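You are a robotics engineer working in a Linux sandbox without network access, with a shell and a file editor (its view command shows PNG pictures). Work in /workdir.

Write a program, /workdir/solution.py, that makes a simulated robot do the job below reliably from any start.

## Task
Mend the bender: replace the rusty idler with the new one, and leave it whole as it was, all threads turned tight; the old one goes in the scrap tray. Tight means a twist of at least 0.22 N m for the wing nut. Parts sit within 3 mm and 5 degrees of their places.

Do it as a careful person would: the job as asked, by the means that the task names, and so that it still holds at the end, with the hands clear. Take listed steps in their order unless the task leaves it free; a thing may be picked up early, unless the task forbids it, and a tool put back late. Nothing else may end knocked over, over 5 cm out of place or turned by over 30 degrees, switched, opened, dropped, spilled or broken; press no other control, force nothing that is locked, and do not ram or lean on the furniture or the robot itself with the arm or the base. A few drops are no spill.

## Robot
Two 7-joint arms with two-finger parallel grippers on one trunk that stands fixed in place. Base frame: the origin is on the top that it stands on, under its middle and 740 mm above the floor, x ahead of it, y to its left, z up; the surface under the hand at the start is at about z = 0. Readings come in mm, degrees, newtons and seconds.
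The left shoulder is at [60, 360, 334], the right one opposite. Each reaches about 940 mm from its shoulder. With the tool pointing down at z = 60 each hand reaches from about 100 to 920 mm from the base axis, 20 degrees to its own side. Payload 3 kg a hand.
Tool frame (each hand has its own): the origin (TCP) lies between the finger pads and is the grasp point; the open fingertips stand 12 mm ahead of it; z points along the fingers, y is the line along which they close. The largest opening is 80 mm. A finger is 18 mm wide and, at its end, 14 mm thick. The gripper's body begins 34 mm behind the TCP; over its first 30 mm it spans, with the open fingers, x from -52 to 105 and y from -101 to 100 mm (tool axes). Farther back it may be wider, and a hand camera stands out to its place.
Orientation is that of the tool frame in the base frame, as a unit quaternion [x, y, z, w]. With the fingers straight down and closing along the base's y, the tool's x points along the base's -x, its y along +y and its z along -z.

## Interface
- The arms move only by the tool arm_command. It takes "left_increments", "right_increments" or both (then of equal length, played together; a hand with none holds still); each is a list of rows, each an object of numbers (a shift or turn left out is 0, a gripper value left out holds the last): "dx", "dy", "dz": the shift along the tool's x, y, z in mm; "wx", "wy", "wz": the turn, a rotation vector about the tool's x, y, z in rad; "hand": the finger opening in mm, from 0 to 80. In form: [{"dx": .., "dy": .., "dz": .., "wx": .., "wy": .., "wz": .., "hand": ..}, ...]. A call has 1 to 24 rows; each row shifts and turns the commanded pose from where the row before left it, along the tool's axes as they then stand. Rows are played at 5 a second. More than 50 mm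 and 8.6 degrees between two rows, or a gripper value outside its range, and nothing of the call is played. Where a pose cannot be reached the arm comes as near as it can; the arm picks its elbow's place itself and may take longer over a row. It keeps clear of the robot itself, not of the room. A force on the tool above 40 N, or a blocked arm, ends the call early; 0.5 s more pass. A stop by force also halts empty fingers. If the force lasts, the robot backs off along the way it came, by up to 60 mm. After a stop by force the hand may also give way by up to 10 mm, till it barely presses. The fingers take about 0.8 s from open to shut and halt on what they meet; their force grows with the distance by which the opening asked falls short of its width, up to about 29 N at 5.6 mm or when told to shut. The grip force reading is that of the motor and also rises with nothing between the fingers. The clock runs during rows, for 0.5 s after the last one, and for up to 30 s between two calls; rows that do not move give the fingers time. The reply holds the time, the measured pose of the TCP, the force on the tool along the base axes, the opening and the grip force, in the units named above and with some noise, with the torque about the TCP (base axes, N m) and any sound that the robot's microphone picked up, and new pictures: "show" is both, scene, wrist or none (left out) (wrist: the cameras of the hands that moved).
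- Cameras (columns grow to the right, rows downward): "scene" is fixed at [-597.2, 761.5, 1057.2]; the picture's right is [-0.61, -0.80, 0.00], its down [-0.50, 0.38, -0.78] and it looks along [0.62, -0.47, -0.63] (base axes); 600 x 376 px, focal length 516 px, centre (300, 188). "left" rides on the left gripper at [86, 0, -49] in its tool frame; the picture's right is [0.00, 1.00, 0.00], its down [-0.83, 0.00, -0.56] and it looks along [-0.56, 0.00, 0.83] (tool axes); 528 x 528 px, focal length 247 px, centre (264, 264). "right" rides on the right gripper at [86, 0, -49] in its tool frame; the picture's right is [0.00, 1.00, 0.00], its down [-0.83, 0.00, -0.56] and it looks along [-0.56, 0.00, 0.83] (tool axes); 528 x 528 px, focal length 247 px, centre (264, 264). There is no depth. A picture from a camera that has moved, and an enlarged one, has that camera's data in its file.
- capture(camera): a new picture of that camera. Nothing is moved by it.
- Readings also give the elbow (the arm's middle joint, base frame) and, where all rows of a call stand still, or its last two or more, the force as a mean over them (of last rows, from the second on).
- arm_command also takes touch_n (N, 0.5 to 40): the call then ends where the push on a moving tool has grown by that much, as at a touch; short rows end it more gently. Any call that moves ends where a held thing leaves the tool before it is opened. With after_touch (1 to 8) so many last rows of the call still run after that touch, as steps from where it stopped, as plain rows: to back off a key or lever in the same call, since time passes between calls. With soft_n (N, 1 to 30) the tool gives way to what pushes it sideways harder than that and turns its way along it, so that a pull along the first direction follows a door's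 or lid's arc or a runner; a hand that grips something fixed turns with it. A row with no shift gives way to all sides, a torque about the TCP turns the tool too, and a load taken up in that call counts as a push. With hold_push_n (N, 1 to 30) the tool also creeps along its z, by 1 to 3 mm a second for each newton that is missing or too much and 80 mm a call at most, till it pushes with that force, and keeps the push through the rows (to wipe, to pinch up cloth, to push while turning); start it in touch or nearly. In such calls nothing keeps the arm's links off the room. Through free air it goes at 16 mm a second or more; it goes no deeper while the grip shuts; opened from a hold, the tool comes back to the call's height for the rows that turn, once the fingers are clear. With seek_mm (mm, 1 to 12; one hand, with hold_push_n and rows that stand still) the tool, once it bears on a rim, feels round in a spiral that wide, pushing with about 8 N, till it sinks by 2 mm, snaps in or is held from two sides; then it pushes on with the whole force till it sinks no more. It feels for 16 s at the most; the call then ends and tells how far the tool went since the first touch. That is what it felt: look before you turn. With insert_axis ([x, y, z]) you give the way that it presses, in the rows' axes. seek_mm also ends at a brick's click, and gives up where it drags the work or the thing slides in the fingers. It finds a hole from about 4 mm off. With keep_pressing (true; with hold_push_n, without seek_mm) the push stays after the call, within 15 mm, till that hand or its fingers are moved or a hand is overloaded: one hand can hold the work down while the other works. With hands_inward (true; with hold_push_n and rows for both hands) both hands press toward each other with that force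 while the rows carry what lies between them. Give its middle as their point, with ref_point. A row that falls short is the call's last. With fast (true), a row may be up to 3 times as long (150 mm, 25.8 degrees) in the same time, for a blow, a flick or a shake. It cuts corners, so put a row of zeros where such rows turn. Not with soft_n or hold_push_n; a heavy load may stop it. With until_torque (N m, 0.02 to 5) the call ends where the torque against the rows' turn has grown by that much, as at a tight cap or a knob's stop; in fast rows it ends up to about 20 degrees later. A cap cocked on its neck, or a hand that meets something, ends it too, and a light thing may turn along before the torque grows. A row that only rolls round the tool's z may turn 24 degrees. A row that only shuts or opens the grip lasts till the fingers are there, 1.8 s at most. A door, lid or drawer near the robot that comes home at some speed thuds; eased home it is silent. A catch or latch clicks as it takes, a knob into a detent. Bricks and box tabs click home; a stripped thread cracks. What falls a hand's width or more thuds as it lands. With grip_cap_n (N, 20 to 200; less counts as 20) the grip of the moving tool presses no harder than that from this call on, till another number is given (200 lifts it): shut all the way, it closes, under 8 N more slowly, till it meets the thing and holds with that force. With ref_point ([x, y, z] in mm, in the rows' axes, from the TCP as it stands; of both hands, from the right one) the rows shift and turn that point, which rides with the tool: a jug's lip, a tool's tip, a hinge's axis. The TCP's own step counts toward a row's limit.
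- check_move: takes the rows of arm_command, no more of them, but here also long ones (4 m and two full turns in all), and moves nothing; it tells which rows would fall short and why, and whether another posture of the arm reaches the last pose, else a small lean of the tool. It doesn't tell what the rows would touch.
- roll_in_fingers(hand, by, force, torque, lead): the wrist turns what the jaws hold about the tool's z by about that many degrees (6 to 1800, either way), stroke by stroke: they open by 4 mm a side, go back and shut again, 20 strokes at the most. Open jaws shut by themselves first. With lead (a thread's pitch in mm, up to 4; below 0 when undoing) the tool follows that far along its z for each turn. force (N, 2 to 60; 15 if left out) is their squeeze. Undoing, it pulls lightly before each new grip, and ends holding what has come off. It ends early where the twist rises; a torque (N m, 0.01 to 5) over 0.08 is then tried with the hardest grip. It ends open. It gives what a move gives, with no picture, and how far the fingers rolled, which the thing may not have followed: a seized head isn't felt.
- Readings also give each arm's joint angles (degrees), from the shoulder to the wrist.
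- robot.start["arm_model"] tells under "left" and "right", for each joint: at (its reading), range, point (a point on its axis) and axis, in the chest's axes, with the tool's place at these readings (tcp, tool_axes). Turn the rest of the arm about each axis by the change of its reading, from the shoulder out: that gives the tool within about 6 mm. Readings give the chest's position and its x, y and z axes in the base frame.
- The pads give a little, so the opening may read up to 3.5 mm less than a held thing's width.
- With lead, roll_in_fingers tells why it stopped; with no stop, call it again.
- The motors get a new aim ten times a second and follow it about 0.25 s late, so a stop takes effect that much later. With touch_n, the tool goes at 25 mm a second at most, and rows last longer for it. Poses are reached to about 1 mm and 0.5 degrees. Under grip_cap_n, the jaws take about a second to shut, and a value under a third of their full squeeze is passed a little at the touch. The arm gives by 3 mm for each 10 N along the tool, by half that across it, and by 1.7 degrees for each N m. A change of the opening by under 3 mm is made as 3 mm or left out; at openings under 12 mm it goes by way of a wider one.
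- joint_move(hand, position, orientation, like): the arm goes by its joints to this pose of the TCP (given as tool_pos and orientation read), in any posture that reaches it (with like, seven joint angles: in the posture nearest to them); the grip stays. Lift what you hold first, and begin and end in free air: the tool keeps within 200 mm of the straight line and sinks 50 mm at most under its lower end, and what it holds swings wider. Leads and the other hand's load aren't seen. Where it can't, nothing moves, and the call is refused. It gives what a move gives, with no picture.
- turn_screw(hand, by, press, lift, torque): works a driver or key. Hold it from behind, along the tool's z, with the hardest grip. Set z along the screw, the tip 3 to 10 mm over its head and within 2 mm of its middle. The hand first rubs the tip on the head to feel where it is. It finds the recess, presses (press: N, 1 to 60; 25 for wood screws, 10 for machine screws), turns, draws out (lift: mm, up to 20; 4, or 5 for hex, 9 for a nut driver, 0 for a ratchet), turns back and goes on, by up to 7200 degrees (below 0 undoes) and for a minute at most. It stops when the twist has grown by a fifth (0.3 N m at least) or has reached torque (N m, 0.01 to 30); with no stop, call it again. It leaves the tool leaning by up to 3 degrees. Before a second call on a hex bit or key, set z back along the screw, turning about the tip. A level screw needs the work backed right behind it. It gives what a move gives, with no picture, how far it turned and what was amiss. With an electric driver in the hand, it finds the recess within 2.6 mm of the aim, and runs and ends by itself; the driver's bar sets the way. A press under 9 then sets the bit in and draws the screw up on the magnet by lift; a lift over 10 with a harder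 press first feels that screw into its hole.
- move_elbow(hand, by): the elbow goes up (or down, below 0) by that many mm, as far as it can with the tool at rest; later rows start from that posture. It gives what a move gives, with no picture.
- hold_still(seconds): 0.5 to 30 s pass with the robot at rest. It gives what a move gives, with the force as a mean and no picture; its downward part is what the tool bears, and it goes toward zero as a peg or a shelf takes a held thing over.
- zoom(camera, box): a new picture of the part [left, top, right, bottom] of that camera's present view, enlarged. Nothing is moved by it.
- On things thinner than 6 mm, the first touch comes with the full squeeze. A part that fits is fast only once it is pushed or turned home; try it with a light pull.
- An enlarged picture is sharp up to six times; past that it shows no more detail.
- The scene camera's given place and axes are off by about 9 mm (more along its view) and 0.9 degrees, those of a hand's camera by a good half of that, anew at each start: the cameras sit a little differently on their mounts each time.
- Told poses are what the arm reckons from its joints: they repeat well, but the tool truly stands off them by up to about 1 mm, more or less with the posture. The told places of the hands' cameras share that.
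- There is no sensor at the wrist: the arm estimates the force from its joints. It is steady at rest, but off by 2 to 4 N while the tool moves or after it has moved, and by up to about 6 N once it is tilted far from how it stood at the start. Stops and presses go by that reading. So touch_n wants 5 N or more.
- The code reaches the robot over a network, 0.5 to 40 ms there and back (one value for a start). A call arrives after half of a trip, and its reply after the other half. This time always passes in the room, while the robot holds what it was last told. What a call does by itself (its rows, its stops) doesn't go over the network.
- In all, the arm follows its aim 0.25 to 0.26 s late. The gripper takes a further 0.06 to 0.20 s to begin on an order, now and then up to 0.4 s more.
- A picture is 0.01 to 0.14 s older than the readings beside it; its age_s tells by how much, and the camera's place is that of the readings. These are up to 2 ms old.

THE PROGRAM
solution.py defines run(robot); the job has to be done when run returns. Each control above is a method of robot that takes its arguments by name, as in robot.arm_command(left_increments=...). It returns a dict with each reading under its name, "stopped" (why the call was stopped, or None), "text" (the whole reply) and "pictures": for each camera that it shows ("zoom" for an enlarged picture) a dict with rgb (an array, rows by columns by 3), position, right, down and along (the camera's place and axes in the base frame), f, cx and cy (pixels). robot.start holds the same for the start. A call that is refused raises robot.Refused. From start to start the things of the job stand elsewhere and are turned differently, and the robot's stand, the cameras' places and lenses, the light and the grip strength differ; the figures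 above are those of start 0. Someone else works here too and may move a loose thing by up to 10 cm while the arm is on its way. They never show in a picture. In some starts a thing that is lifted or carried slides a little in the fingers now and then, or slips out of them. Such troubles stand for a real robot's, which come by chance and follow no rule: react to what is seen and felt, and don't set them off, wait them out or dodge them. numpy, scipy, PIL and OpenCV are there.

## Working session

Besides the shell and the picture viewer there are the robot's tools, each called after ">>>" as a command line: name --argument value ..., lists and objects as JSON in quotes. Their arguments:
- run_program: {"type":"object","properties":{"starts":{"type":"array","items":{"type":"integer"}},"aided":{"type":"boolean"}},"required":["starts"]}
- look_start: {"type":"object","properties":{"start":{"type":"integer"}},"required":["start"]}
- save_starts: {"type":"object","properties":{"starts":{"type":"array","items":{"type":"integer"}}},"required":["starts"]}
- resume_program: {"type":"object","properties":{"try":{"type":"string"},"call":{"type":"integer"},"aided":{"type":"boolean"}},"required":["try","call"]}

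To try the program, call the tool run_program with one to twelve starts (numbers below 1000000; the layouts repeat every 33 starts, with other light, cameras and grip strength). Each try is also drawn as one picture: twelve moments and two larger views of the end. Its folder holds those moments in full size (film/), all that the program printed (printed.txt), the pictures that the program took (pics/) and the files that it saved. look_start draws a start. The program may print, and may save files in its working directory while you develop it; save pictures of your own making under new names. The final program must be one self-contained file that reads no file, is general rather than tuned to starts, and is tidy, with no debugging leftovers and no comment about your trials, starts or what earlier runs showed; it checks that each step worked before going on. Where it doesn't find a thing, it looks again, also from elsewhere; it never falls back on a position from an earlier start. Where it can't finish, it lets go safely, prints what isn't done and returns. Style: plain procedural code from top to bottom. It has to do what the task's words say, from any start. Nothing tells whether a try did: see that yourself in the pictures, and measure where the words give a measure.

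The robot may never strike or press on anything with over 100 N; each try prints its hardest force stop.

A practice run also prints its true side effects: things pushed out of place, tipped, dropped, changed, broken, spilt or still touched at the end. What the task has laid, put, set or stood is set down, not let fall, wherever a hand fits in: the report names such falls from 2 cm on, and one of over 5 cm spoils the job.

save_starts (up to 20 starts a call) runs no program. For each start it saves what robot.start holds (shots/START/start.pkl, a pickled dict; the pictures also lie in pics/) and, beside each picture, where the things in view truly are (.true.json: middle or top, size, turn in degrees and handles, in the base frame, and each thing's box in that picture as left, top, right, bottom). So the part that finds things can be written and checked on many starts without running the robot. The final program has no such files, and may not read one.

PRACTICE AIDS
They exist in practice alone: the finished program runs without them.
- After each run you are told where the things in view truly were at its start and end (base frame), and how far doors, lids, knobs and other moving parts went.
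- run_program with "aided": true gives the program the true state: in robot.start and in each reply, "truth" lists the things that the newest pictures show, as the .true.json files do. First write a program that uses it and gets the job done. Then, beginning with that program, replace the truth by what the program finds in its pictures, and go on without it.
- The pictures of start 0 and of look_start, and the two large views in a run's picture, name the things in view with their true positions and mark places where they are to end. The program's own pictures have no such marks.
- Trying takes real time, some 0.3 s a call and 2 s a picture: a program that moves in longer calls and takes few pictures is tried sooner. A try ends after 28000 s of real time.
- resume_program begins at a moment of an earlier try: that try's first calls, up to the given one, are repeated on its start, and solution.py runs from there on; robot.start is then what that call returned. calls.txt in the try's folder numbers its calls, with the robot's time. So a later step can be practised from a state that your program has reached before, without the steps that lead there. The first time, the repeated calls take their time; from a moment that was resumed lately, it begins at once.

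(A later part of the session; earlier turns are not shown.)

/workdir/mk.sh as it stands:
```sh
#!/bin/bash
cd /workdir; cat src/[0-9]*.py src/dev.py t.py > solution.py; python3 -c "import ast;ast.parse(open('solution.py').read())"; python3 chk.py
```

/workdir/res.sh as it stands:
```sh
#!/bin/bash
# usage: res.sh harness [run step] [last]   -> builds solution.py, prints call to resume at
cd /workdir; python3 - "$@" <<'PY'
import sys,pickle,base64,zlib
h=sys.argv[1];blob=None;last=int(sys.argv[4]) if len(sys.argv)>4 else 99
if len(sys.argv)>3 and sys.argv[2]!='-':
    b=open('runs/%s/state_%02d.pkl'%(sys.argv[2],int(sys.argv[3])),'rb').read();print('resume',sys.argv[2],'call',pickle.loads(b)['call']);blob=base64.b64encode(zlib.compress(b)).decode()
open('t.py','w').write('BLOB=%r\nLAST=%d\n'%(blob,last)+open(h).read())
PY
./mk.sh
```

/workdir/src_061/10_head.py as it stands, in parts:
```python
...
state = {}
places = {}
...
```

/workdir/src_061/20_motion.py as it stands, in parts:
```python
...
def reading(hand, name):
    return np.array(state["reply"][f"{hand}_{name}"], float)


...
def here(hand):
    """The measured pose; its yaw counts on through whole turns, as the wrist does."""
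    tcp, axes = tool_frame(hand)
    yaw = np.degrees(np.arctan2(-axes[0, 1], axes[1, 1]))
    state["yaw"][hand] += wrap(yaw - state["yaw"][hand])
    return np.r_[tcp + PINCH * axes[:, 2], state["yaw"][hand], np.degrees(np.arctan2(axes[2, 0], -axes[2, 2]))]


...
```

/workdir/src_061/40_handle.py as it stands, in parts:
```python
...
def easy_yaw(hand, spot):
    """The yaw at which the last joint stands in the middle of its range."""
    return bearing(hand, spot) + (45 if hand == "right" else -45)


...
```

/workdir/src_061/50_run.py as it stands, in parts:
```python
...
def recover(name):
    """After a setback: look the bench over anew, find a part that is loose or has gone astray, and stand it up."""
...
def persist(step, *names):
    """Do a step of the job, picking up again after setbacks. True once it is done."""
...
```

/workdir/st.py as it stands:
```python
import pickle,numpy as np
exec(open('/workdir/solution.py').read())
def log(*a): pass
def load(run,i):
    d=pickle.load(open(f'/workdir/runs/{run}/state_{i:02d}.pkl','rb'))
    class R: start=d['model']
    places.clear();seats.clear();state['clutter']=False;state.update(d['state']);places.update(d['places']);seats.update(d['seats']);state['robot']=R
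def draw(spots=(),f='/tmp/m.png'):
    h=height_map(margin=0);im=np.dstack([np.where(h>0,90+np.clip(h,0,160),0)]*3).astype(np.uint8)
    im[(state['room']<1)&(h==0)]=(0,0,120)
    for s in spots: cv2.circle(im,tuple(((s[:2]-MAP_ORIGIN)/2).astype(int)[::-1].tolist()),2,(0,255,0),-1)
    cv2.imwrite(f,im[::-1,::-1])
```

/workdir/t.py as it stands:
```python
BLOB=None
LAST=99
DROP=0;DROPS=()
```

>>> run_program --starts '[282,283,284,285,286,287,288,289,290,291,292,293]'

```text
start 282: the program ran to its end; ended at 1150 s after 2466 calls; force stops 0; side effects: none; picture: runs/061_start282/film.png
truly, at the start (base frame, mm): idler middle [106.0, 192.0, 31.0], turned -90.0 degrees; idler middle [250.0, 215.0, 15.0], turned 37.0 degrees; top plate middle [122.0, 150.0, 57.0], turned -90.0 degrees; crank middle [175.0, 150.0, 100.0], turned 0.0 degrees; wing nut middle [120.0, 242.0, 65.0], turned -90.0 degrees; wing nut middle [120.0, 58.0, 65.0], turned -90.0 degrees; shaft cap middle [137.0, 150.0, 102.0], turned -90.0 degrees; scrap tray top [160.0, -170.0, 4.0], turned -90.0 degrees; leaflet middle [434.0, 380.0, 133.0], turned -99.0 degrees; rolled hoop middle [460.0, -310.0, 10.0], turned -90.0 degrees; rolled hoop middle [440.0, -150.0, 10.0], turned -90.0 degrees
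truly, at the end (base frame, mm): idler middle [106.0, 192.0, 31.0], turned -90.0 degrees; idler middle [250.0, 215.0, 15.0], turned 37.0 degrees; drive roller middle [136.0, 150.0, 59.0], turned -90.0 degrees; top plate middle [285.0, 2.0, 10.0], turned -90.0 degrees; crank middle [403.0, 47.0, 30.0], turned 2.0 degrees; wing nut middle [195.0, -14.0, 12.0], turned -18.0 degrees; rusty idler middle [429.0, -160.0, 20.0], turned -53.0 degrees; scrap tray top [160.0, -170.0, 4.0], turned -90.0 degrees; rolled hoop middle [440.0, -150.0, 10.0], turned -90.0 degrees; rolled hoop middle [460.0, -310.0, 10.0], turned -90.0 degrees; scrap tray middle [160.0, -170.0, 15.0], turned -90.0 degrees; leaflet middle [434.0, 380.0, 133.0], turned -99.0 degrees
the rusty idler slipped out of the fingers
the rusty idler slipped out of the fingers
the right hand gets no view of the bench
the right hand gets no view of the bench
the right hand gets no view of the bench
the right hand gets no view of the bench
the right hand gets no view of the bench
the right hand gets no view of the bench
the right hand gets no view of the bench
the right hand gets no view of the bench
the right hand gets no view of the bench
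the right hand gets no view of the bench
the right hand gets no view of the bench
the right hand gets no view of the bench
the right hand gets no view of the bench
the right hand gets no view of the bench
the right hand gets no view of the bench
the right hand gets no view of the bench
the right hand gets no view of the bench
the right hand gets no view of the bench
Not done: put the rusty idler in the scrap tray; fit the new idler; fit the top plate; tighten the far wing nut; tighten the near wing nut; fit the crank; press on the cap

start 283: the program ran to its end; ended at 1595 s after 1114 calls; force stops 0; side effects: none; picture: runs/061_start283/film.png
truly, at the start (base frame, mm): idler middle [106.0, 192.0, 31.0], turned -90.0 degrees; idler middle [267.0, 105.0, 15.0], turned 111.0 degrees; top plate middle [122.0, 150.0, 57.0], turned -90.0 degrees; crank middle [175.0, 150.0, 100.0], turned 0.0 degrees; wing nut middle [120.0, 242.0, 65.0], turned -90.0 degrees; wing nut middle [120.0, 58.0, 65.0], turned -90.0 degrees; shaft cap middle [137.0, 150.0, 102.0], turned -90.0 degrees; rusty idler middle [106.0, 108.0, 31.0], turned -90.0 degrees; scrap tray top [160.0, -170.0, 4.0], turned -90.0 degrees; rolled hoop middle [460.0, -310.0, 10.0], turned -90.0 degrees; leaflet middle [434.0, 252.0, 133.0], turned -89.0 degrees; rolled hoop middle [440.0, -150.0, 10.0], turned -90.0 degrees
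truly, at the end (base frame, mm): idler middle [106.0, 192.0, 31.0], turned -90.0 degrees; idler middle [106.0, 108.0, 31.0], turned 72.0 degrees; drive roller middle [137.0, 150.0, 59.0], turned -89.0 degrees; top plate middle [122.0, 150.0, 57.0], turned -90.0 degrees; crank middle [176.0, 150.0, 100.0], turned 1.0 degrees; wing nut middle [120.0, 242.0, 65.0], turned -39.0 degrees; wing nut middle [120.0, 58.0, 65.0], turned -110.0 degrees; shaft cap middle [138.0, 150.0, 102.0], turned -89.0 degrees; rusty idler middle [176.0, -151.0, 19.0], turned -154.0 degrees; scrap tray top [160.0, -170.0, 4.0], turned -90.0 degrees; leaflet middle [434.0, 252.0, 133.0], turned -89.0 degrees
The bender is mended.

start 284: the program ran to its end; ended at 1395 s after 843 calls; force stops 1, the hardest at 40 N; side effects: none; picture: runs/061_start284/film.png
truly, at the start (base frame, mm): idler middle [156.0, 42.0, 31.0], turned -90.0 degrees; idler middle [76.0, 181.0, 15.0], turned -148.0 degrees; top plate middle [172.0, 0.0, 57.0], turned -90.0 degrees; crank middle [225.0, 0.0, 100.0], turned 0.0 degrees; wing nut middle [170.0, 92.0, 65.0], turned -90.0 degrees; wing nut middle [170.0, -92.0, 65.0], turned -90.0 degrees; shaft cap middle [187.0, 0.0, 102.0], turned -90.0 degrees; rusty idler middle [156.0, -42.0, 31.0], turned -90.0 degrees; rolled hoop middle [490.0, -300.0, 10.0], turned -90.0 degrees; rolled hoop middle [510.0, -460.0, 10.0], turned -90.0 degrees; leaflet middle [425.0, 280.0, 133.0], turned -111.0 degrees
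truly, at the end (base frame, mm): idler middle [156.0, 42.0, 31.0], turned -90.0 degrees; idler middle [156.0, -42.0, 31.0], turned -177.0 degrees; drive roller middle [186.0, 0.0, 59.0], turned -89.0 degrees; top plate middle [172.0, -1.0, 57.0], turned -91.0 degrees; crank middle [225.0, 0.0, 101.0], turned 1.0 degrees; wing nut middle [170.0, 92.0, 65.0], turned 9.0 degrees; wing nut middle [170.0, -92.0, 65.0], turned -44.0 degrees; shaft cap middle [187.0, 0.0, 102.0], turned -90.0 degrees; leaflet middle [425.0, 280.0, 133.0], turned -111.0 degrees
the far nut slipped out of the fingers
the plate slipped out of the fingers
The bender is mended.

start 285: the program ran to its end; ended at 1308 s after 779 calls; force stops 0; side effects: none; picture: runs/061_start285/film.png
truly, at the start (base frame, mm): idler middle [156.0, 142.0, 31.0], turned -90.0 degrees; idler middle [301.0, 240.0, 15.0], turned 29.0 degrees; top plate middle [172.0, 100.0, 57.0], turned -90.0 degrees; crank middle [225.0, 100.0, 100.0], turned 0.0 degrees; wing nut middle [170.0, 192.0, 65.0], turned -90.0 degrees; wing nut middle [170.0, 8.0, 65.0], turned -90.0 degrees; shaft cap middle [187.0, 100.0, 102.0], turned -90.0 degrees; rusty idler middle [156.0, 58.0, 31.0], turned -90.0 degrees; scrap tray top [210.0, -220.0, 4.0], turned -90.0 degrees; leaflet middle [475.0, 349.0, 133.0], turned -96.0 degrees; rolled hoop middle [490.0, -200.0, 10.0], turned -90.0 degrees; rolled hoop middle [510.0, -360.0, 10.0], turned -90.0 degrees
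truly, at the end (base frame, mm): idler middle [156.0, 142.0, 31.0], turned -90.0 degrees; idler middle [156.0, 58.0, 31.0], turned -4.0 degrees; drive roller middle [186.0, 100.0, 59.0], turned -90.0 degrees; top plate middle [171.0, 99.0, 57.0], turned -90.0 degrees; crank middle [225.0, 99.0, 101.0], turned 0.0 degrees; wing nut middle [170.0, 192.0, 65.0], turned -11.0 degrees; wing nut middle [170.0, 8.0, 65.0], turned -28.0 degrees; shaft cap middle [186.0, 100.0, 102.0], turned -90.0 degrees; rusty idler middle [225.0, -201.0, 19.0], turned 53.0 degrees; scrap tray top [210.0, -220.0, 4.0], turned -90.0 degrees; leaflet middle [475.0, 349.0, 133.0], turned -96.0 degrees
the fingers did not close on the far nut
The bender is mended.

start 286: the program ran to its end; ended at 1747 s after 1242 calls; force stops 0; side effects: none; picture: runs/061_start286/film.png
truly, at the start (base frame, mm): idler middle [106.0, 192.0, 31.0], turned -90.0 degrees; idler middle [0.0, 214.0, 15.0], turned -154.0 degrees; top plate middle [122.0, 150.0, 57.0], turned -90.0 degrees; crank middle [175.0, 150.0, 100.0], turned 0.0 degrees; wing nut middle [120.0, 242.0, 65.0], turned -90.0 degrees; wing nut middle [120.0, 58.0, 65.0], turned -90.0 degrees; shaft cap middle [137.0, 150.0, 102.0], turned -90.0 degrees; scrap tray top [160.0, -170.0, 4.0], turned -90.0 degrees; leaflet middle [347.0, 470.0, 133.0], turned -100.0 degrees; rolled hoop middle [460.0, -310.0, 10.0], turned -90.0 degrees; rolled hoop middle [440.0, -150.0, 10.0], turned -90.0 degrees
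truly, at the end (base frame, mm): idler middle [106.0, 192.0, 31.0], turned -90.0 degrees; drive roller middle [136.0, 150.0, 59.0], turned -89.0 degrees; top plate middle [122.0, 149.0, 57.0], turned -91.0 degrees; crank middle [175.0, 150.0, 101.0], turned 1.0 degrees; wing nut middle [120.0, 242.0, 65.0], turned -45.0 degrees; wing nut middle [120.0, 58.0, 65.0], turned -107.0 degrees; shaft cap middle [136.0, 150.0, 101.0], turned -85.0 degrees; rusty idler middle [172.0, -156.0, 19.0], turned -154.0 degrees; scrap tray top [160.0, -170.0, 4.0], turned -90.0 degrees; leaflet middle [347.0, 470.0, 133.0], turned -100.0 degrees
the fingers did not close on the cap
The bender is mended.

start 287: the program ran to its end; ended at 1261 s after 741 calls; force stops 0; side effects: none; picture: runs/061_start287/film.png
truly, at the start (base frame, mm): idler middle [156.0, 42.0, 31.0], turned -90.0 degrees; idler middle [63.0, 205.0, 15.0], turned 94.0 degrees; top plate middle [172.0, 0.0, 57.0], turned -90.0 degrees; crank middle [225.0, 0.0, 100.0], turned 0.0 degrees; wing nut middle [170.0, 92.0, 65.0], turned -90.0 degrees; wing nut middle [170.0, -92.0, 65.0], turned -90.0 degrees; shaft cap middle [187.0, 0.0, 102.0], turned -90.0 degrees; rusty idler middle [156.0, -42.0, 31.0], turned -90.0 degrees; scrap tray top [210.0, -320.0, 4.0], turned -90.0 degrees; rolled hoop middle [490.0, -300.0, 10.0], turned -90.0 degrees; rolled hoop middle [510.0, -460.0, 10.0], turned -90.0 degrees; leaflet middle [459.0, 292.0, 133.0], turned -74.0 degrees
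truly, at the end (base frame, mm): idler middle [156.0, 42.0, 31.0], turned -90.0 degrees; idler middle [156.0, -42.0, 31.0], turned 68.0 degrees; drive roller middle [186.0, 0.0, 59.0], turned -89.0 degrees; top plate middle [171.0, 0.0, 57.0], turned -90.0 degrees; crank middle [225.0, 1.0, 101.0], turned 1.0 degrees; wing nut middle [170.0, 92.0, 65.0], turned 11.0 degrees; wing nut middle [170.0, -92.0, 65.0], turned -55.0 degrees; shaft cap middle [186.0, 0.0, 102.0], turned -91.0 degrees; rusty idler middle [224.0, -302.0, 19.0], turned -165.0 degrees; leaflet middle [459.0, 292.0, 133.0], turned -74.0 degrees
The bender is mended.

start 288: the program ran to its end; ended at 1344 s after 790 calls; force stops 0; side effects: none; picture: runs/061_start288/film.png
truly, at the start (base frame, mm): idler middle [156.0, 42.0, 31.0], turned -90.0 degrees; idler middle [41.0, 141.0, 15.0], turned 170.0 degrees; top plate middle [172.0, 0.0, 57.0], turned -90.0 degrees; crank middle [225.0, 0.0, 100.0], turned 0.0 degrees; wing nut middle [170.0, 92.0, 65.0], turned -90.0 degrees; wing nut middle [170.0, -92.0, 65.0], turned -90.0 degrees; shaft cap middle [187.0, 0.0, 102.0], turned -90.0 degrees; rusty idler middle [156.0, -42.0, 31.0], turned -90.0 degrees; scrap tray top [210.0, -320.0, 4.0], turned -90.0 degrees; rolled hoop middle [490.0, -300.0, 10.0], turned -90.0 degrees; rolled hoop middle [510.0, -460.0, 10.0], turned -90.0 degrees; leaflet middle [423.0, 274.0, 133.0], turned -82.0 degrees; scrap tray middle [210.0, -320.0, 15.0], turned -90.0 degrees
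truly, at the end (base frame, mm): idler middle [156.0, 42.0, 31.0], turned -90.0 degrees; idler middle [156.0, -42.0, 31.0], turned 138.0 degrees; drive roller middle [186.0, 0.0, 59.0], turned -90.0 degrees; top plate middle [172.0, -1.0, 57.0], turned -90.0 degrees; crank middle [225.0, 0.0, 101.0], turned 0.0 degrees; wing nut middle [170.0, 92.0, 65.0], turned 9.0 degrees; wing nut middle [170.0, -92.0, 65.0], turned -55.0 degrees; shaft cap middle [187.0, 0.0, 102.0], turned -91.0 degrees; rusty idler middle [225.0, -302.0, 19.0], turned -174.0 degrees; scrap tray top [210.0, -320.0, 4.0], turned -90.0 degrees; leaflet middle [423.0, 274.0, 133.0], turned -82.0 degrees
the rusty idler slipped out of the fingers
The bender is mended.

start 289: the program ran to its end; ended at 1659 s after 1360 calls; force stops 0; side effects: none; picture: runs/061_start289/film.png
truly, at the start (base frame, mm): idler middle [106.0, 192.0, 31.0], turned -90.0 degrees; idler middle [231.0, 393.0, 15.0], turned 151.0 degrees; top plate middle [122.0, 150.0, 57.0], turned -90.0 degrees; crank middle [175.0, 150.0, 100.0], turned 0.0 degrees; wing nut middle [120.0, 242.0, 65.0], turned -90.0 degrees; wing nut middle [120.0, 58.0, 65.0], turned -90.0 degrees; shaft cap middle [137.0, 150.0, 102.0], turned -90.0 degrees; rusty idler middle [106.0, 108.0, 31.0], turned -90.0 degrees; scrap tray top [160.0, -170.0, 4.0], turned -90.0 degrees; leaflet middle [434.0, 399.0, 133.0], turned -87.0 degrees; rolled hoop middle [460.0, -310.0, 10.0], turned -90.0 degrees; rolled hoop middle [440.0, -150.0, 10.0], turned -90.0 degrees
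truly, at the end (base frame, mm): idler middle [106.0, 192.0, 31.0], turned -90.0 degrees; idler middle [106.0, 108.0, 31.0], turned 98.0 degrees; drive roller middle [136.0, 150.0, 59.0], turned -90.0 degrees; top plate middle [121.0, 150.0, 57.0], turned -90.0 degrees; crank middle [175.0, 150.0, 101.0], turned 0.0 degrees; wing nut middle [120.0, 242.0, 65.0], turned -33.0 degrees; wing nut middle [120.0, 58.0, 65.0], turned -151.0 degrees; shaft cap middle [136.0, 150.0, 102.0], turned -90.0 degrees; rusty idler middle [175.0, -147.0, 19.0], turned -156.0 degrees; scrap tray top [160.0, -170.0, 4.0], turned -90.0 degrees; leaflet middle [434.0, 399.0, 133.0], turned -87.0 degrees
The bender is mended.

start 290: the program ran to its end; ended at 1301 s after 809 calls; force stops 1, the hardest at 42 N; side effects: none; picture: runs/061_start290/film.png
truly, at the start (base frame, mm): idler middle [156.0, 142.0, 31.0], turned -90.0 degrees; idler middle [250.0, 323.0, 15.0], turned -102.0 degrees; top plate middle [171.0, 100.0, 57.0], turned -90.0 degrees; crank middle [225.0, 100.0, 100.0], turned 0.0 degrees; wing nut middle [170.0, 192.0, 65.0], turned -90.0 degrees; wing nut middle [170.0, 8.0, 65.0], turned -90.0 degrees; shaft cap middle [187.0, 100.0, 102.0], turned -90.0 degrees; rusty idler middle [156.0, 58.0, 31.0], turned -90.0 degrees; leaflet middle [487.0, 302.0, 133.0], turned -93.0 degrees; rolled hoop middle [490.0, -200.0, 10.0], turned -90.0 degrees
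truly, at the end (base frame, mm): idler middle [156.0, 142.0, 31.0], turned -90.0 degrees; idler middle [156.0, 58.0, 31.0], turned -120.0 degrees; drive roller middle [187.0, 100.0, 59.0], turned -90.0 degrees; top plate middle [172.0, 100.0, 57.0], turned -90.0 degrees; crank middle [226.0, 100.0, 100.0], turned 0.0 degrees; wing nut middle [170.0, 192.0, 65.0], turned -9.0 degrees; wing nut middle [170.0, 8.0, 65.0], turned -176.0 degrees; shaft cap middle [188.0, 100.0, 102.0], turned -91.0 degrees; rusty idler middle [226.0, -198.0, 19.0], turned 45.0 degrees; scrap tray top [210.0, -220.0, 4.0], turned -90.0 degrees; leaflet middle [487.0, 302.0, 133.0], turned -93.0 degrees
the fingers did not close on the new idler
The bender is mended.

start 291: the program ran to its end; ended at 1646 s after 1097 calls; force stops 0; side effects: none; picture: runs/061_start291/film.png
truly, at the start (base frame, mm): idler middle [106.0, 192.0, 31.0], turned -90.0 degrees; idler middle [277.0, 107.0, 15.0], turned -96.0 degrees; top plate middle [122.0, 150.0, 57.0], turned -90.0 degrees; crank middle [175.0, 150.0, 100.0], turned 0.0 degrees; wing nut middle [120.0, 242.0, 65.0], turned -90.0 degrees; wing nut middle [120.0, 58.0, 65.0], turned -90.0 degrees; shaft cap middle [137.0, 150.0, 102.0], turned -90.0 degrees; rusty idler middle [106.0, 108.0, 31.0], turned -90.0 degrees; scrap tray top [160.0, -170.0, 4.0], turned -90.0 degrees; rolled hoop middle [460.0, -310.0, 10.0], turned -90.0 degrees; rolled hoop middle [440.0, -150.0, 10.0], turned -90.0 degrees; leaflet middle [465.0, 381.0, 133.0], turned -89.0 degrees; scrap tray middle [160.0, -170.0, 15.0], turned -90.0 degrees
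truly, at the end (base frame, mm): idler middle [106.0, 192.0, 31.0], turned -90.0 degrees; idler middle [106.0, 108.0, 31.0], turned -106.0 degrees; drive roller middle [137.0, 150.0, 59.0], turned -89.0 degrees; top plate middle [122.0, 150.0, 57.0], turned -90.0 degrees; crank middle [176.0, 151.0, 100.0], turned 1.0 degrees; wing nut middle [120.0, 242.0, 65.0], turned -40.0 degrees; wing nut middle [120.0, 58.0, 65.0], turned -115.0 degrees; shaft cap middle [137.0, 150.0, 102.0], turned -98.0 degrees; rusty idler middle [176.0, -150.0, 19.0], turned -154.0 degrees; scrap tray top [160.0, -170.0, 4.0], turned -90.0 degrees; leaflet middle [465.0, 381.0, 133.0], turned -89.0 degrees
The bender is mended.

start 292: the program ran to its end; ended at 2013 s after 3322 calls; force stops 0; side effects: none; picture: runs/061_start292/film.png
truly, at the start (base frame, mm): idler middle [106.0, 192.0, 31.0], turned -90.0 degrees; idler middle [10.0, 149.0, 15.0], turned -163.0 degrees; top plate middle [122.0, 150.0, 57.0], turned -90.0 degrees; crank middle [175.0, 150.0, 100.0], turned 0.0 degrees; wing nut middle [120.0, 242.0, 65.0], turned -90.0 degrees; wing nut middle [120.0, 58.0, 65.0], turned -90.0 degrees; shaft cap middle [137.0, 150.0, 102.0], turned -90.0 degrees; rusty idler middle [106.0, 108.0, 31.0], turned -90.0 degrees; scrap tray top [160.0, -170.0, 4.0], turned -90.0 degrees; rolled hoop middle [460.0, -310.0, 10.0], turned -90.0 degrees; rolled hoop middle [440.0, -150.0, 10.0], turned -90.0 degrees; leaflet middle [429.0, 397.0, 133.0], turned -86.0 degrees; scrap tray middle [160.0, -170.0, 15.0], turned -90.0 degrees
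truly, at the end (base frame, mm): idler middle [106.0, 192.0, 31.0], turned -90.0 degrees; idler middle [106.0, 108.0, 31.0], turned 74.0 degrees; drive roller middle [136.0, 150.0, 59.0], turned -91.0 degrees; top plate middle [122.0, 150.0, 57.0], turned -90.0 degrees; crank middle [175.0, 150.0, 101.0], turned -1.0 degrees; wing nut middle [120.0, 242.0, 65.0], turned -43.0 degrees; wing nut middle [120.0, 58.0, 65.0], turned -113.0 degrees; shaft cap middle [137.0, 150.0, 101.0], turned -90.0 degrees; rusty idler middle [176.0, -150.0, 19.0], turned -155.0 degrees; scrap tray top [160.0, -170.0, 4.0], turned -90.0 degrees; leaflet middle [429.0, 397.0, 133.0], turned -86.0 degrees
the right hand did not get through: out of reach
the right hand did not get through: out of reach
the right hand did not get through: out of reach
The bender is mended.

start 293: the program ran to its end; ended at 1284 s after 804 calls; force stops 1, the hardest at 40 N; side effects: none; picture: runs/061_start293/film.png
truly, at the start (base frame, mm): idler middle [156.0, 42.0, 31.0], turned -90.0 degrees; idler middle [98.0, 229.0, 15.0], turned 32.0 degrees; top plate middle [172.0, 0.0, 57.0], turned -90.0 degrees; crank middle [225.0, 0.0, 100.0], turned 0.0 degrees; wing nut middle [170.0, 92.0, 65.0], turned -90.0 degrees; wing nut middle [170.0, -92.0, 65.0], turned -90.0 degrees; shaft cap middle [187.0, 0.0, 102.0], turned -90.0 degrees; rusty idler middle [156.0, -42.0, 31.0], turned -90.0 degrees; leaflet middle [494.0, 139.0, 133.0], turned -93.0 degrees; rolled hoop middle [490.0, -300.0, 10.0], turned -90.0 degrees; rolled hoop middle [510.0, -460.0, 10.0], turned -90.0 degrees
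truly, at the end (base frame, mm): idler middle [156.0, 42.0, 31.0], turned -90.0 degrees; idler middle [156.0, -42.0, 31.0], turned -5.0 degrees; drive roller middle [186.0, 0.0, 59.0], turned -90.0 degrees; top plate middle [171.0, 0.0, 57.0], turned -90.0 degrees; crank middle [225.0, 0.0, 101.0], turned 0.0 degrees; wing nut middle [170.0, 92.0, 65.0], turned 9.0 degrees; wing nut middle [170.0, -92.0, 65.0], turned -52.0 degrees; shaft cap middle [186.0, 0.0, 102.0], turned -89.0 degrees; leaflet middle [494.0, 139.0, 133.0], turned -93.0 degrees
The bender is mended.
```

View /workdir/runs/061_start282/film.png

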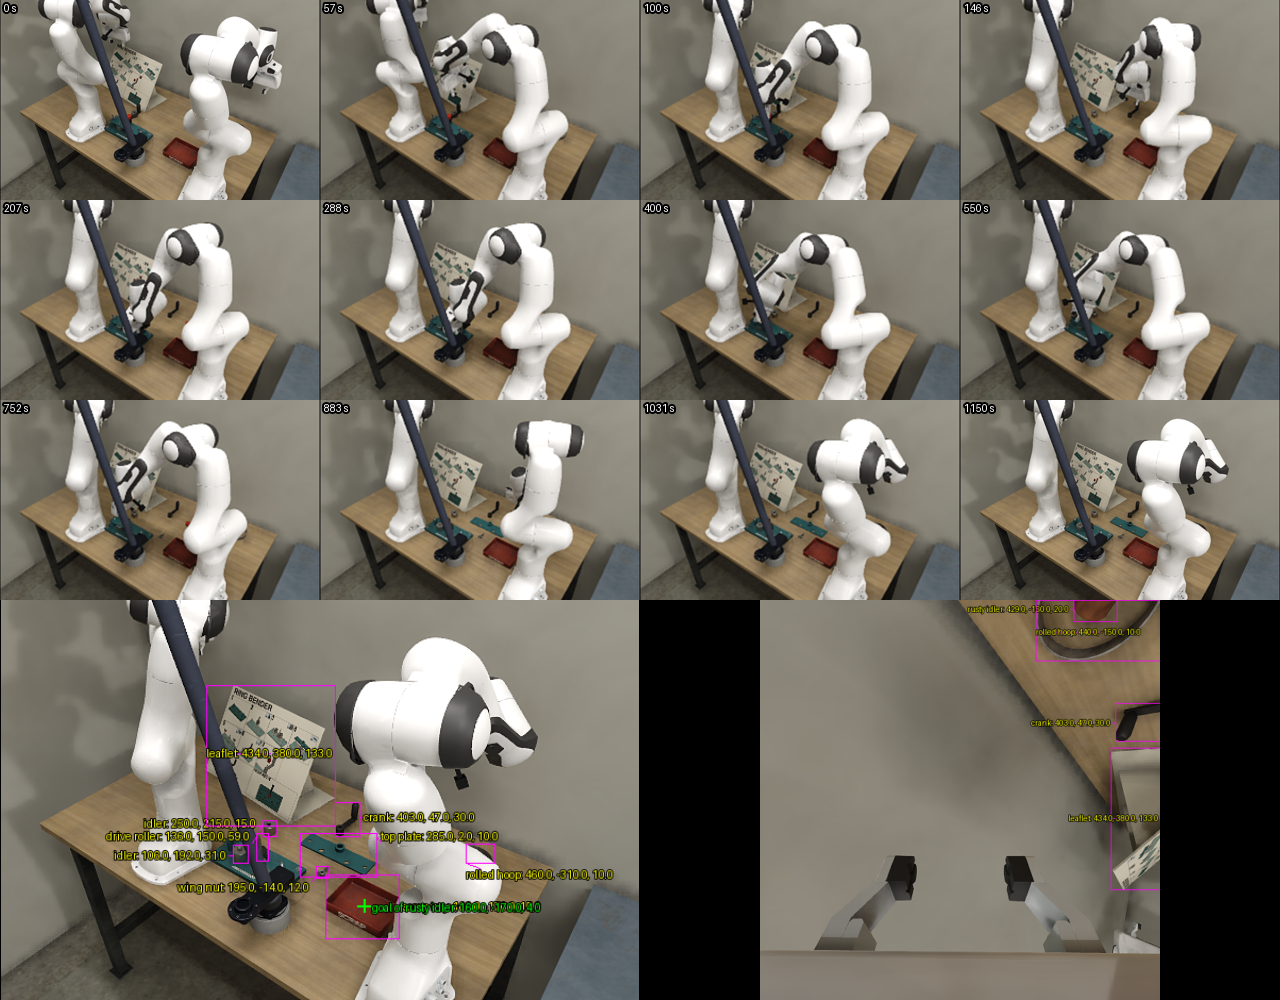

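```bash
cd /workdir; ls runs/061_start282; head -5 runs/061_start282/calls.txt | cut -c1-200; grep -vn "check_move" runs/061_start282/calls.txt | tail -60 | cut -c1-150; cat src/35_find.py
```

```text
calls.txt
film
film.png
pics
printed.txt
solution.py
1 1.2 s arm_command
2 2.3 s arm_command
3 2.3 s check_move
4 4.8 s arm_command
5 4.9 s check_move
2143:2143 1103.1 s joint_move
2144:2144 1103.8 s joint_move
2145:2145 1104.5 s joint_move
2146:2146 1105.2 s joint_move
2147:2147 1106.0 s joint_move
2184:2184 1107.3 s joint_move
2185:2185 1108.0 s joint_move
2186:2186 1108.7 s joint_move
2187:2187 1109.4 s joint_move
2188:2188 1110.1 s joint_move
2201:2201 1111.1 s joint_move
2202:2202 1111.8 s joint_move
2203:2203 1112.6 s joint_move
2204:2204 1113.3 s joint_move
2205:2205 1114.0 s joint_move
2230:2230 1115.1 s joint_move
2231:2231 1115.8 s joint_move
2232:2232 1116.5 s joint_move
2233:2233 1117.3 s joint_move
2234:2234 1118.0 s joint_move
2271:2271 1119.3 s joint_move
2272:2272 1120.0 s joint_move
2273:2273 1120.8 s joint_move
2274:2274 1121.5 s joint_move
2275:2275 1122.2 s joint_move
2288:2288 1123.2 s joint_move
2289:2289 1123.9 s joint_move
2290:2290 1124.6 s joint_move
2291:2291 1125.3 s joint_move
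2292:2292 1126.1 s joint_move
2317:2317 1127.2 s joint_move
2318:2318 1127.9 s joint_move
2319:2319 1128.6 s joint_move
2320:2320 1129.3 s joint_move
2321:2321 1130.1 s joint_move
2358:2358 1131.4 s joint_move
2359:2359 1132.1 s joint_move
2360:2360 1132.8 s joint_move
2361:2361 1133.5 s joint_move
2362:2362 1134.2 s joint_move
2375:2375 1135.2 s joint_move
2376:2376 1136.0 s joint_move
2377:2377 1136.7 s joint_move
2378:2378 1137.4 s joint_move
2379:2379 1138.1 s joint_move
2404:2404 1139.3 s joint_move
2405:2405 1140.0 s joint_move
2406:2406 1140.7 s joint_move
2407:2407 1141.4 s joint_move
2408:2408 1142.1 s joint_move
2445:2445 1143.5 s joint_move
2446:2446 1144.2 s joint_move
2447:2447 1144.9 s joint_move
2448:2448 1145.7 s joint_move
2449:2449 1146.4 s joint_move
2462:2462 1147.3 s joint_move
2463:2463 1148.1 s joint_move
2464:2464 1148.8 s joint_move
2465:2465 1149.5 s joint_move
2466:2466 1150.2 s joint_move
# ---------------------------------------------------------------- finding things

def on_bender(x, y, z, yaw=0):
    bender = places["bender"]
    return np.r_[bender[:2] + turned([x, y], bender[3]), z, bender[3] + yaw, 0, 0]


def is_seated(name):
    return name in seats and np.abs(places[name][:2] - seats[name][:2]).max() < 0.01


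def views_from(choices, *zoom):
    """A view by the right hand for each list of poses, from the first of them that is clear and that it gets to."""
    views, (heights, points) = [], load_and_hand()
    for poses in choices:
        untwist()
        for pose in np.array(poses, float):
            try:
                arrived = clearance(heights, points, [pose]) > 20 and travel("right", pose)
            except Setback as setback:
                print(setback)
                log('SETBACK view', setback)
                continue
            if arrived:
                if reading("right", "width") < 75:
                    spread("right", 80)
                views.append(photograph("right", *zoom))
                break
    return views


def views_of(spot, radius=None):
    """Views of a spot from three sides: from close above it or, where the hand cannot get there, from farther off.

    With a radius they are more aslant, and enlarged to what lies within it.
    """
    inward = (HUBS["right"][1] - spot[:2]) / max(np.linalg.norm(HUBS["right"][1] - spot[:2]), 200)
    stands = [np.r_[spot[:2] + away * inward, z] for away, z in ((0, 195), (0, 260), (70, 220), (70, 290), (140, 340), (210, 400))]
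    ahead, turns, zoom = (-45, (-135, -25, 85), (spot, radius)) if radius else (20, (-120, -30, 60), ())
    yaws = easy_yaw("right", spot) + np.array(turns)
    return views_from([[np.r_[stand + [*turned([ahead, 0], yaw), 0], yaw, 15] for stand in stands] for yaw in yaws], *zoom)


def locate(name, views, **options):
    """Find a big thing in the views at hand or, failing that, from above one spot after another."""
    points = map_points(0)
    on_bench = (points[..., 0] > -100) & (points[..., 0] < state["bench end"])
    for spot in (None, *SEARCH_SPOTS):
        views = views if spot is None else views_of(np.array(spot))
        place, score = max(find(views, name, on_bench, **options), key=lambda pair: pair[1], default=(None, 0))
        if name in places and match(views, name, places[name][None], GRAINS[name])[0] > max(score - 0.15, 0.2):
            return
        log('locate', name, place, '%.2f' % score)
        if score > 0.2:
            places[name] = place
            return
    raise Setback(f"the {name} is not to be seen")


def map_bench(views):
    """Find the ends of the bench, the leaflet and the tray, and how far each point is from anything unknown."""
    points, wood = map_points(0), np.zeros(MAP_SIZE, bool)
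    for view in views:
        blind = cv2.morphologyEx(np.uint8(~wood), cv2.MORPH_OPEN, np.ones((25, 25))) > 0
        wood |= blind & (np.nan_to_num(sample(view["maps"]["wood"], project(view, points))) > 0.5)
    rows, columns = (wood.sum(axis=axis) * MAP_CELL > 100 for axis in (1, 0))
    if not (rows.any() and columns.any()):
        raise Setback("no bare bench is to be seen")
    state["bench end"], state["bench side"] = points[rows, 0, 0].max(), points[0, columns, 1].min()
    locate("leaflet", views, yaws=(-70, 70))
    locate("tray", views, yaws=(-90, 90))
    known = (height_map(margin=36) > 0) & (points[..., 0] < state["bench end"] - 40)
    state["room"] = distance_transform_edt(wood | known) * MAP_CELL


def overview():
    views = views_from([[pose] for pose in OVERVIEWS])
    if not views:
        unfold()
        raise Setback("the right hand gets no view of the bench")
    return views


def read_bender(views):
    """Tell from close views which way the bender faces, which idler is rusty and how the crank and nuts stand."""
    if match(views, "cap", np.array([on_bender(16, 0, 92), on_bender(-16, 0, 92)]), GRAINS["cap"]).argmax():
        places["bender"][3] += 180
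    slivers = np.array([[on_bender(x, 42 * side + y, 46)[:3] for x in (-30, -32) for y in range(-6, 7)] for side in (-1, 1)])
    rust = sum(np.nansum(sample(view["maps"]["rust"], project(view, slivers)), axis=1) for view in views) / slivers.shape[1]
    log('rust', rust)
    if np.ptp(rust) < 0.25:
        raise Setback("it does not show which idler is rusty")
    side = 1 if rust[1] > rust[0] else -1
    nuts = sorted((on_bender(0, y, 53) for y in (-92, 92)), key=lambda seat: seat[1])
    seats.update({"cap": on_bender(16, 0, 92), "crank": on_bender(16, 0, 67), "plate": on_bender(16, 0, 47),
                  "near nut": nuts[0], "far nut": nuts[1],
                  "rusty idler": on_bender(-14, 42 * side, 16), "good idler": on_bender(-14, -42 * side, 16)})
    for name, period in (("crank", 360), ("near nut", 180), ("far nut", 180)):
        guesses = np.array([shifted(seats[name], yaw=yaw) for yaw in wrap(np.arange(period))])
        seats[name] = guesses[match(views, name, guesses, GRAINS[kind_of(name)]).argmax()]
    places.update({name: seat.copy() for name, seat in seats.items()})
    seats["new idler"] = seats["rusty idler"]


def survey():
    """Find all that is on the bench, and how the right camera sits on its mount."""
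    places.clear()
    seats.clear()
    for hand in SHOULDERS:
        move(hand, shifted(here(hand), z=400 - here(hand)[2]))
    stand_aside(np.array([150, 200]))
    views = overview()
    map_bench(views)
    locate("bender", views, yaws=(-90, 90))
    close = views_of(places["bender"])
    scatter = fit_bender(views + close)
    log('fit', places["bender"], state["mount"]["right"], scatter, len(close))
    if len(close) < 2 or scatter > 0.8:
        raise Setback("the bender does not show clearly")
    read_bender(close)
    map_bench(views)
    search("new idler", views + close)
    stand_aside(seats["far nut"])


def miss(name, message):
    """A part is not at the place that it was thought to have."""
    state["astray"].add(name)
    state["ruled out"].append((name, places[name].copy()))
    raise Setback(message)


def is_ruled_out(name, place):
    return any(other == name and np.all(np.abs(place - wrong)[:3] < [3, 3, 1]) for other, wrong in state["ruled out"])


def middle_at(name, place):
    origin, axes = frame_of(name, place)
    return origin + axes @ middle_of(kind_of(name))


def without_bender(view):
    """A view in which the bender's base cannot be taken for its top plate."""
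    outline = project(view, placed(PAINTED[0] * 1.03, places["bender"]))
    hidden = cv2.fillConvexPoly(np.zeros(view["rgb"].shape[:2], np.uint8), cv2.convexHull(outline.astype(np.int32)), 1)
    return dict(view, maps={"teal": np.where(hidden, np.float32("nan"), view["maps"]["teal"])})


def sightings(name, views):
    """Places where these views may show a part lying, with their scores, the likeliest first."""
    kind = kind_of(name)
    floors = height_map(without=[name], margin=0)
    points = map_points(0)[..., :2]
    for shoulder in SHOULDERS.values():
        floors[(floors == 138) & (np.linalg.norm(points - shoulder, axis=2) > 85)] = 0
    allowed = np.isin(floors, (0, 4, 6, 12, 53)) & (points[..., 0] > -120) & (points[..., 1] > state["bench side"] + 15)
    allowed &= points[..., 0] < state["bench end"] - 15
    for other in places.keys() - {name}:
        if colour_of(other) == colour_of(name):
            allowed &= np.linalg.norm(points - places[other][:2], axis=2) > radius_of(kind_of(other)) * (other != "bender")
    found = find([without_bender(view) for view in views] if kind == "plate" else views, name, allowed, floors)
    return sorted(found, key=lambda pair: -pair[1])


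def on_its_pins(name, views):
    """The place on its pins at which these views best show a part, and its score."""
    kind, found = kind_of(name), [(None, 0)]
    for height in HANGS[kind]:
        yaws = range(-180, 180, 2) if kind in ("nut", "crank") else [0]
        guesses = np.array([shifted(seats[name], z=height, yaw=yaw) for yaw in yaws])
        scores = match(views, name, guesses, GRAINS[kind])
        if not is_ruled_out(name, guesses[0]):
            found.append((guesses[scores.argmax()], scores.max()))
    return max(found, key=lambda pair: pair[1])


def clutter_round(views, name, place):
    """The cells of the map round a part over which no view shows bare bench, and no known thing stands."""
    woods = np.array([sample(view["maps"]["wood"], project(view, map_points(8))) for view in views])
    hidden = (np.isfinite(woods).sum(axis=0) > 1) & ~(woods > 0.4).any(axis=0)
    known = height_map(without=[name, "clutter"], margin=8)
    for solid in solids_of(name, place):
        cv2.fillConvexPoly(known, cells_of(np.vstack([disc(x, y, 7) for x, y, _ in solid])), 1, shift=4)
    return hidden & (known == 0)


def look_closely(name, spot):
    """The place of a part near a spot from close views, and its score; None where the hand gets no such views."""
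    kind = kind_of(name)
    for _ in range(3):
        close = views_of(spot, 1.2 * radius_of(kind) + 22)
        if len(close) < 2:
            return None
        (place, score), aim = fit_part(close, name, spot), spot
        spot = middle_at(name, place)
        log('   close', len(close), aim, spot, '%.2f' % score, 'slope %.0f' % np.degrees(np.arccos(frame_of(name, place)[1][2, 2] * 0.99999)))
        if score < 0.15 or np.linalg.norm(spot - aim) < 0.3 * radius_of(kind) + 14:
            break
    else:
        return place, 0
    if score > 0.36:
        state["clutter"] = clutter_round(close, name, place)
    if name in places and np.abs(place[:2] - seats[name][:2]).max() < 4 and np.abs(place[4:]).max() < 9:
        seat, _ = on_its_pins(name, close)
        place = place if seat is None else seat
    return place, score


def pick_out(name, views, looked):
    """The place of a part that these views hint at, made sure of from close by; or None.

    An upright part that the hand cannot get close to is taken on trust. looked lists the spots that were looked at in vain.
    """
    kind, hints = kind_of(name), [hint for hint in sightings(name, views) if hint[1] > 0.12][:5]
    if name in places:
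        seat, score = on_its_pins(name, views)
        log('   on seat', seat, '%.2f' % score)
        if score > 0.3 and (kind == "plate" or all(score > other - 0.05 for _, other in hints)):
            return seat
        hints = sorted([*hints, (shifted(seats[name], z=max(HANGS[kind])), score)], key=lambda pair: -pair[1])
    for hint in hints:
        spot = middle_at(name, hint[0])
        if all(np.linalg.norm(spot[:2] - other[:2]) > 20 for other in looked):
            log('   hint', spot, '%.2f' % hint[1])
            closer = look_closely(name, spot)
            place, score = closer or hint
            if score > (0.36 if closer or place[4] else 0.21):
                return place
            looked.append(spot)
    return None


def search(name, views=()):
    """Find a loose part: in the views at hand, then round where it last was, then all over the bench.

    A spot at which the part has been missed twice is passed over.
    """
    state["clutter"] = False
    misses = [middle_at(name, place) for other, place in state["ruled out"] if other == name]
    looked = [spot for spot in misses if sum(np.linalg.norm(spot - other) < 12 for other in misses) > 1]
    for spot in (None, *([places[name]] if name in places else []), *SEARCH_SPOTS):
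        views = views if spot is None else views_of(np.array(spot))
        place = pick_out(name, views, looked) if views else None
        if views: log('search', name, spot, len(views), place, 'TRUE', true_of(name))
        if place is not None:
            places[name] = place
            state["parked"].discard(name)
            state["astray"].discard(name)
            return
    state["ruled out"].clear()
    raise Setback(f"the {name} is not to be seen")


def look_again(hand, name):
    """Check from above that a loose part lies where it is thought to; returns the correction of its place.

    Where the hand put it down counts for more than the picture, and the left camera's seat is not known.
    """
    place = places[name]
    view = photograph(hand, middle_at(name, place), 1.2 * radius_of(kind_of(name)) + 22)
    seen, score = refine([view], name, place, 6 if hand == "right" else 16)
    change = seen - place
    log('look', name, place, change, '%.2f' % score)
    if score < 0.3 or np.abs(change[:2]).max() > (8 if hand == "right" else 18):
        miss(name, f"the {name} is not where it was")
    if hand == "left" or (name in state["parked"] and np.abs(change[:2]).max() < 4):
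        change[:2] = 0
        change[3] *= abs(change[3]) > 4
    places[name] = place + change
    return change
```

```bash
cd /workdir; awk '{if($4!=p){if(p!="")print s" "t" "p" x"n; s=$1;t=$2;p=$4;n=0};n++}END{print s" "t" "p" x"n}' runs/061_start282/calls.txt | awk '$2>835 && $2<1075' | tr '\n' ';' | sed 's/arm_command/A/g; s/check_move/c/g; s/joint_move/J/g; s/capture/P/g'; echo; ls runs/061_start282/pics | tail -12; ls runs/061_start282/film
```

```text
624 838.9 A x1;625 838.9 P x1;626 839.0 c x1;627 842.3 A x1;628 842.3 P x1;629 842.4 c x1;630 845.7 A x1;631 845.7 P x1;632 846.9 c x1;633 851.8 A x2;635 853.9 P x1;636 853.9 zoom x1;637 854.0 c x1;638 858.1 A x1;639 858.1 P x1;640 858.1 zoom x1;641 858.2 c x1;642 862.3 A x1;643 862.3 P x1;644 862.3 zoom x1;645 869.5 J x2;647 875.6 c x3;650 880.6 A x3;653 883.2 P x1;654 883.2 zoom x1;655 884.0 A x7;662 893.1 J x2;664 893.9 c x1;665 896.1 A x4;669 902.7 c x24;693 903.9 J x5;698 907.5 c x24;722 908.6 J x5;727 911.5 c x36;763 912.7 J x5;768 915.7 c x12;780 916.5 J x5;785 919.4 c x24;809 920.5 J x5;814 923.4 c x24;838 924.4 J x5;843 927.3 c x36;879 928.6 J x5;884 931.5 c x12;896 932.4 J x5;901 935.3 c x24;925 936.4 J x5;930 939.3 c x24;954 940.4 J x5;959 943.3 c x36;995 944.5 J x5;1000 947.5 c x12;1012 948.4 J x5;1017 951.2 c x24;1041 952.3 J x5;1046 955.2 c x24;1070 956.3 J x5;1075 959.2 c x36;1111 960.5 J x5;1116 963.4 c x12;1128 964.3 J x5;1133 967.2 c x24;1157 968.3 J x5;1162 971.2 c x24;1186 972.3 J x5;1191 975.3 c x36;1227 976.5 J x5;1232 979.4 c x12;1244 980.3 J x5;1249 983.2 c x24;1273 984.3 J x5;1278 987.2 c x24;1302 988.2 J x5;1307 991.1 c x36;1343 992.3 J x5;1348 995.2 c x12;1360 996.1 J x5;1365 999.0 c x24;1389 1000.0 J x5;1394 1003.0 c x24;1418 1004.0 J x5;1423 1006.9 c x36;1459 1008.2 J x5;1464 1011.1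 c x12;1476 1012.0 J x5;1481 1014.8 c x24;1505 1015.8 J x5;1510 1018.8 c x24;1534 1019.8 J x5;1539 1022.7 c x36;1575 1023.9 J x5;1580 1026.9 c x12;1592 1027.8 J x5;1597 1030.7 c x24;1621 1031.7 J x5;1626 1034.7 c x36;1662 1035.9 J x5;1667 1038.8 c x12;1679 1039.7 J x5;1684 1042.6 c x24;1708 1043.6 J x5;1713 1046.5 c x36;1749 1047.8 J x5;1754 1050.7 c x12;1766 1051.6 J x5;1771 1054.5 c x24;1795 1055.5 J x5;1800 1058.4 c x36;1836 1059.6 J x5;1841 1062.5 c x12;1853 1063.5 J x5;1858 1066.3 c x24;1882 1067.4 J x5;1887 1070.3 c x36;1923 1071.6 J x5;1928 1074.5 c x12;
689_right.json
689_right.png
690_zoom.json
690_zoom.png
693_right.json
693_right.png
694_zoom.json
694_zoom.png
704_right.json
704_right.png
705_zoom.json
705_zoom.png
00_0s.png
01_57s.png
02_100s.png
03_146s.png
04_207s.png
05_288s.png
06_400s.png
07_550s.png
08_752s.png
09_883s.png
10_1031s.png
11_1150s.png
```

```bash
cd /workdir; cat > /tmp/a.py <<'E'
exec(open('/workdir/st.py').read())
np.set_printoptions(precision=1,suppress=True)
load('052_start249',5)
for k,v in places.items(): print(k,v)
print(state['bench end'],state['yaw'])
print(state['robot'].start['arm_model']['right']['range'])
E
./res.sh t_job.py - >/dev/null; python3 /tmp/a.py
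cat > t_stuck.py <<'E'
DROP=0;DROPS=()
def hook(i):
    if i!=5: return
    state['reply']=state['robot'].start
    places['plate']=np.array([299.,2,0,0,0,0]);places['crank']=np.array([360.,45.5,0,2,0,8]);places['far nut']=np.array([195.,-14,0,-18,0,0])
    state['held']=None;state['yaw']['right']=easy_yaw('right',reading('right','tool_pos'))
    rep('right','at resume');rep('left')
    places['rusty idler']=np.r_[here('right')[:2],0,0,0,0];state['astray'].add('rusty idler')
    try: recover('rusty idler')
    except Setback as e: log('SETBACK',e);rep('right')
    print(persist(scrap,'rusty idler'));raise KeyError('end of test')
E
./res.sh t_stuck.py 052_start249 5
```

```text
leaflet [433.9 381.7   0.   -8.7   0.    0. ]
tray [ 158.  -168.5    0.     0.9    0.     0. ]
bender [120.4 150.4   0.    0.    0.    0. ]
cap [360.  -74.6   0.    0.    0.    0. ]
crank [360.4  44.7   0.    0.    0.    8. ]
plate [300.4  -0.1   0.    0.    0.    0. ]
near nut [ 329.7 -149.7    0.   102.2    0.     0. ]
far nut [180.  -14.3   0.   83.5   0.    0. ]
rusty idler [106.4 108.4  16.    0.    0.    0. ]
good idler [106.3 192.4  16.    0.    0.    0. ]
new idler [250.9 214.9   0.   41.    0.    0. ]
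580.0 {'left': np.float64(51.33570556671001), 'right': np.float64(90.16208098070415)}
[[-164.0, 164.0], [-99.0, 99.0], [-164.0, 164.0], [6.0, 174.0], [-164.0, 164.0], [-33.0, 179.0], [-209.0, 119.0]]
resume 052_start249 call 546
```

>>> resume_program --try "061_start282" --call 668 --aided true

```text
start 282: the program ran to its end; ended at 1103 s after 2199 calls; force stops 0; side effects: none; picture: runs/062_start282/film.png
truly, at the start (base frame, mm): idler middle [106.0, 192.0, 31.0], turned -90.0 degrees; idler middle [250.0, 215.0, 15.0], turned 37.0 degrees; top plate middle [122.0, 150.0, 57.0], turned -90.0 degrees; crank middle [175.0, 150.0, 100.0], turned 0.0 degrees; wing nut middle [120.0, 242.0, 65.0], turned -90.0 degrees; wing nut middle [120.0, 58.0, 65.0], turned -90.0 degrees; shaft cap middle [137.0, 150.0, 102.0], turned -90.0 degrees; scrap tray top [160.0, -170.0, 4.0], turned -90.0 degrees; leaflet middle [434.0, 380.0, 133.0], turned -99.0 degrees; rolled hoop middle [460.0, -310.0, 10.0], turned -90.0 degrees; rolled hoop middle [440.0, -150.0, 10.0], turned -90.0 degrees
truly, at the end (base frame, mm): idler middle [106.0, 192.0, 31.0], turned -90.0 degrees; idler middle [250.0, 215.0, 15.0], turned 37.0 degrees; drive roller middle [136.0, 150.0, 59.0], turned -90.0 degrees; top plate middle [285.0, 2.0, 10.0], turned -90.0 degrees; crank middle [403.0, 47.0, 30.0], turned 2.0 degrees; wing nut middle [195.0, -14.0, 12.0], turned -18.0 degrees; wing nut middle [331.0, -150.0, 12.0], turned 83.0 degrees; rusty idler middle [429.0, -160.0, 20.0], turned -53.0 degrees; scrap tray top [160.0, -170.0, 4.0], turned -90.0 degrees; rolled hoop middle [440.0, -150.0, 10.0], turned -90.0 degrees; rolled hoop middle [460.0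, -310.0, 10.0], turned -90.0 degrees; leaflet middle [434.0, 380.0, 133.0], turned -99.0 degrees
the rusty idler is not where it was
the right hand gets no view of the bench
the right hand gets no view of the bench
the right hand gets no view of the bench
the right hand gets no view of the bench
the right hand gets no view of the bench
the right hand gets no view of the bench
the right hand gets no view of the bench
the right hand gets no view of the bench
the right hand gets no view of the bench
False
CRASH KeyError('end of test')
```

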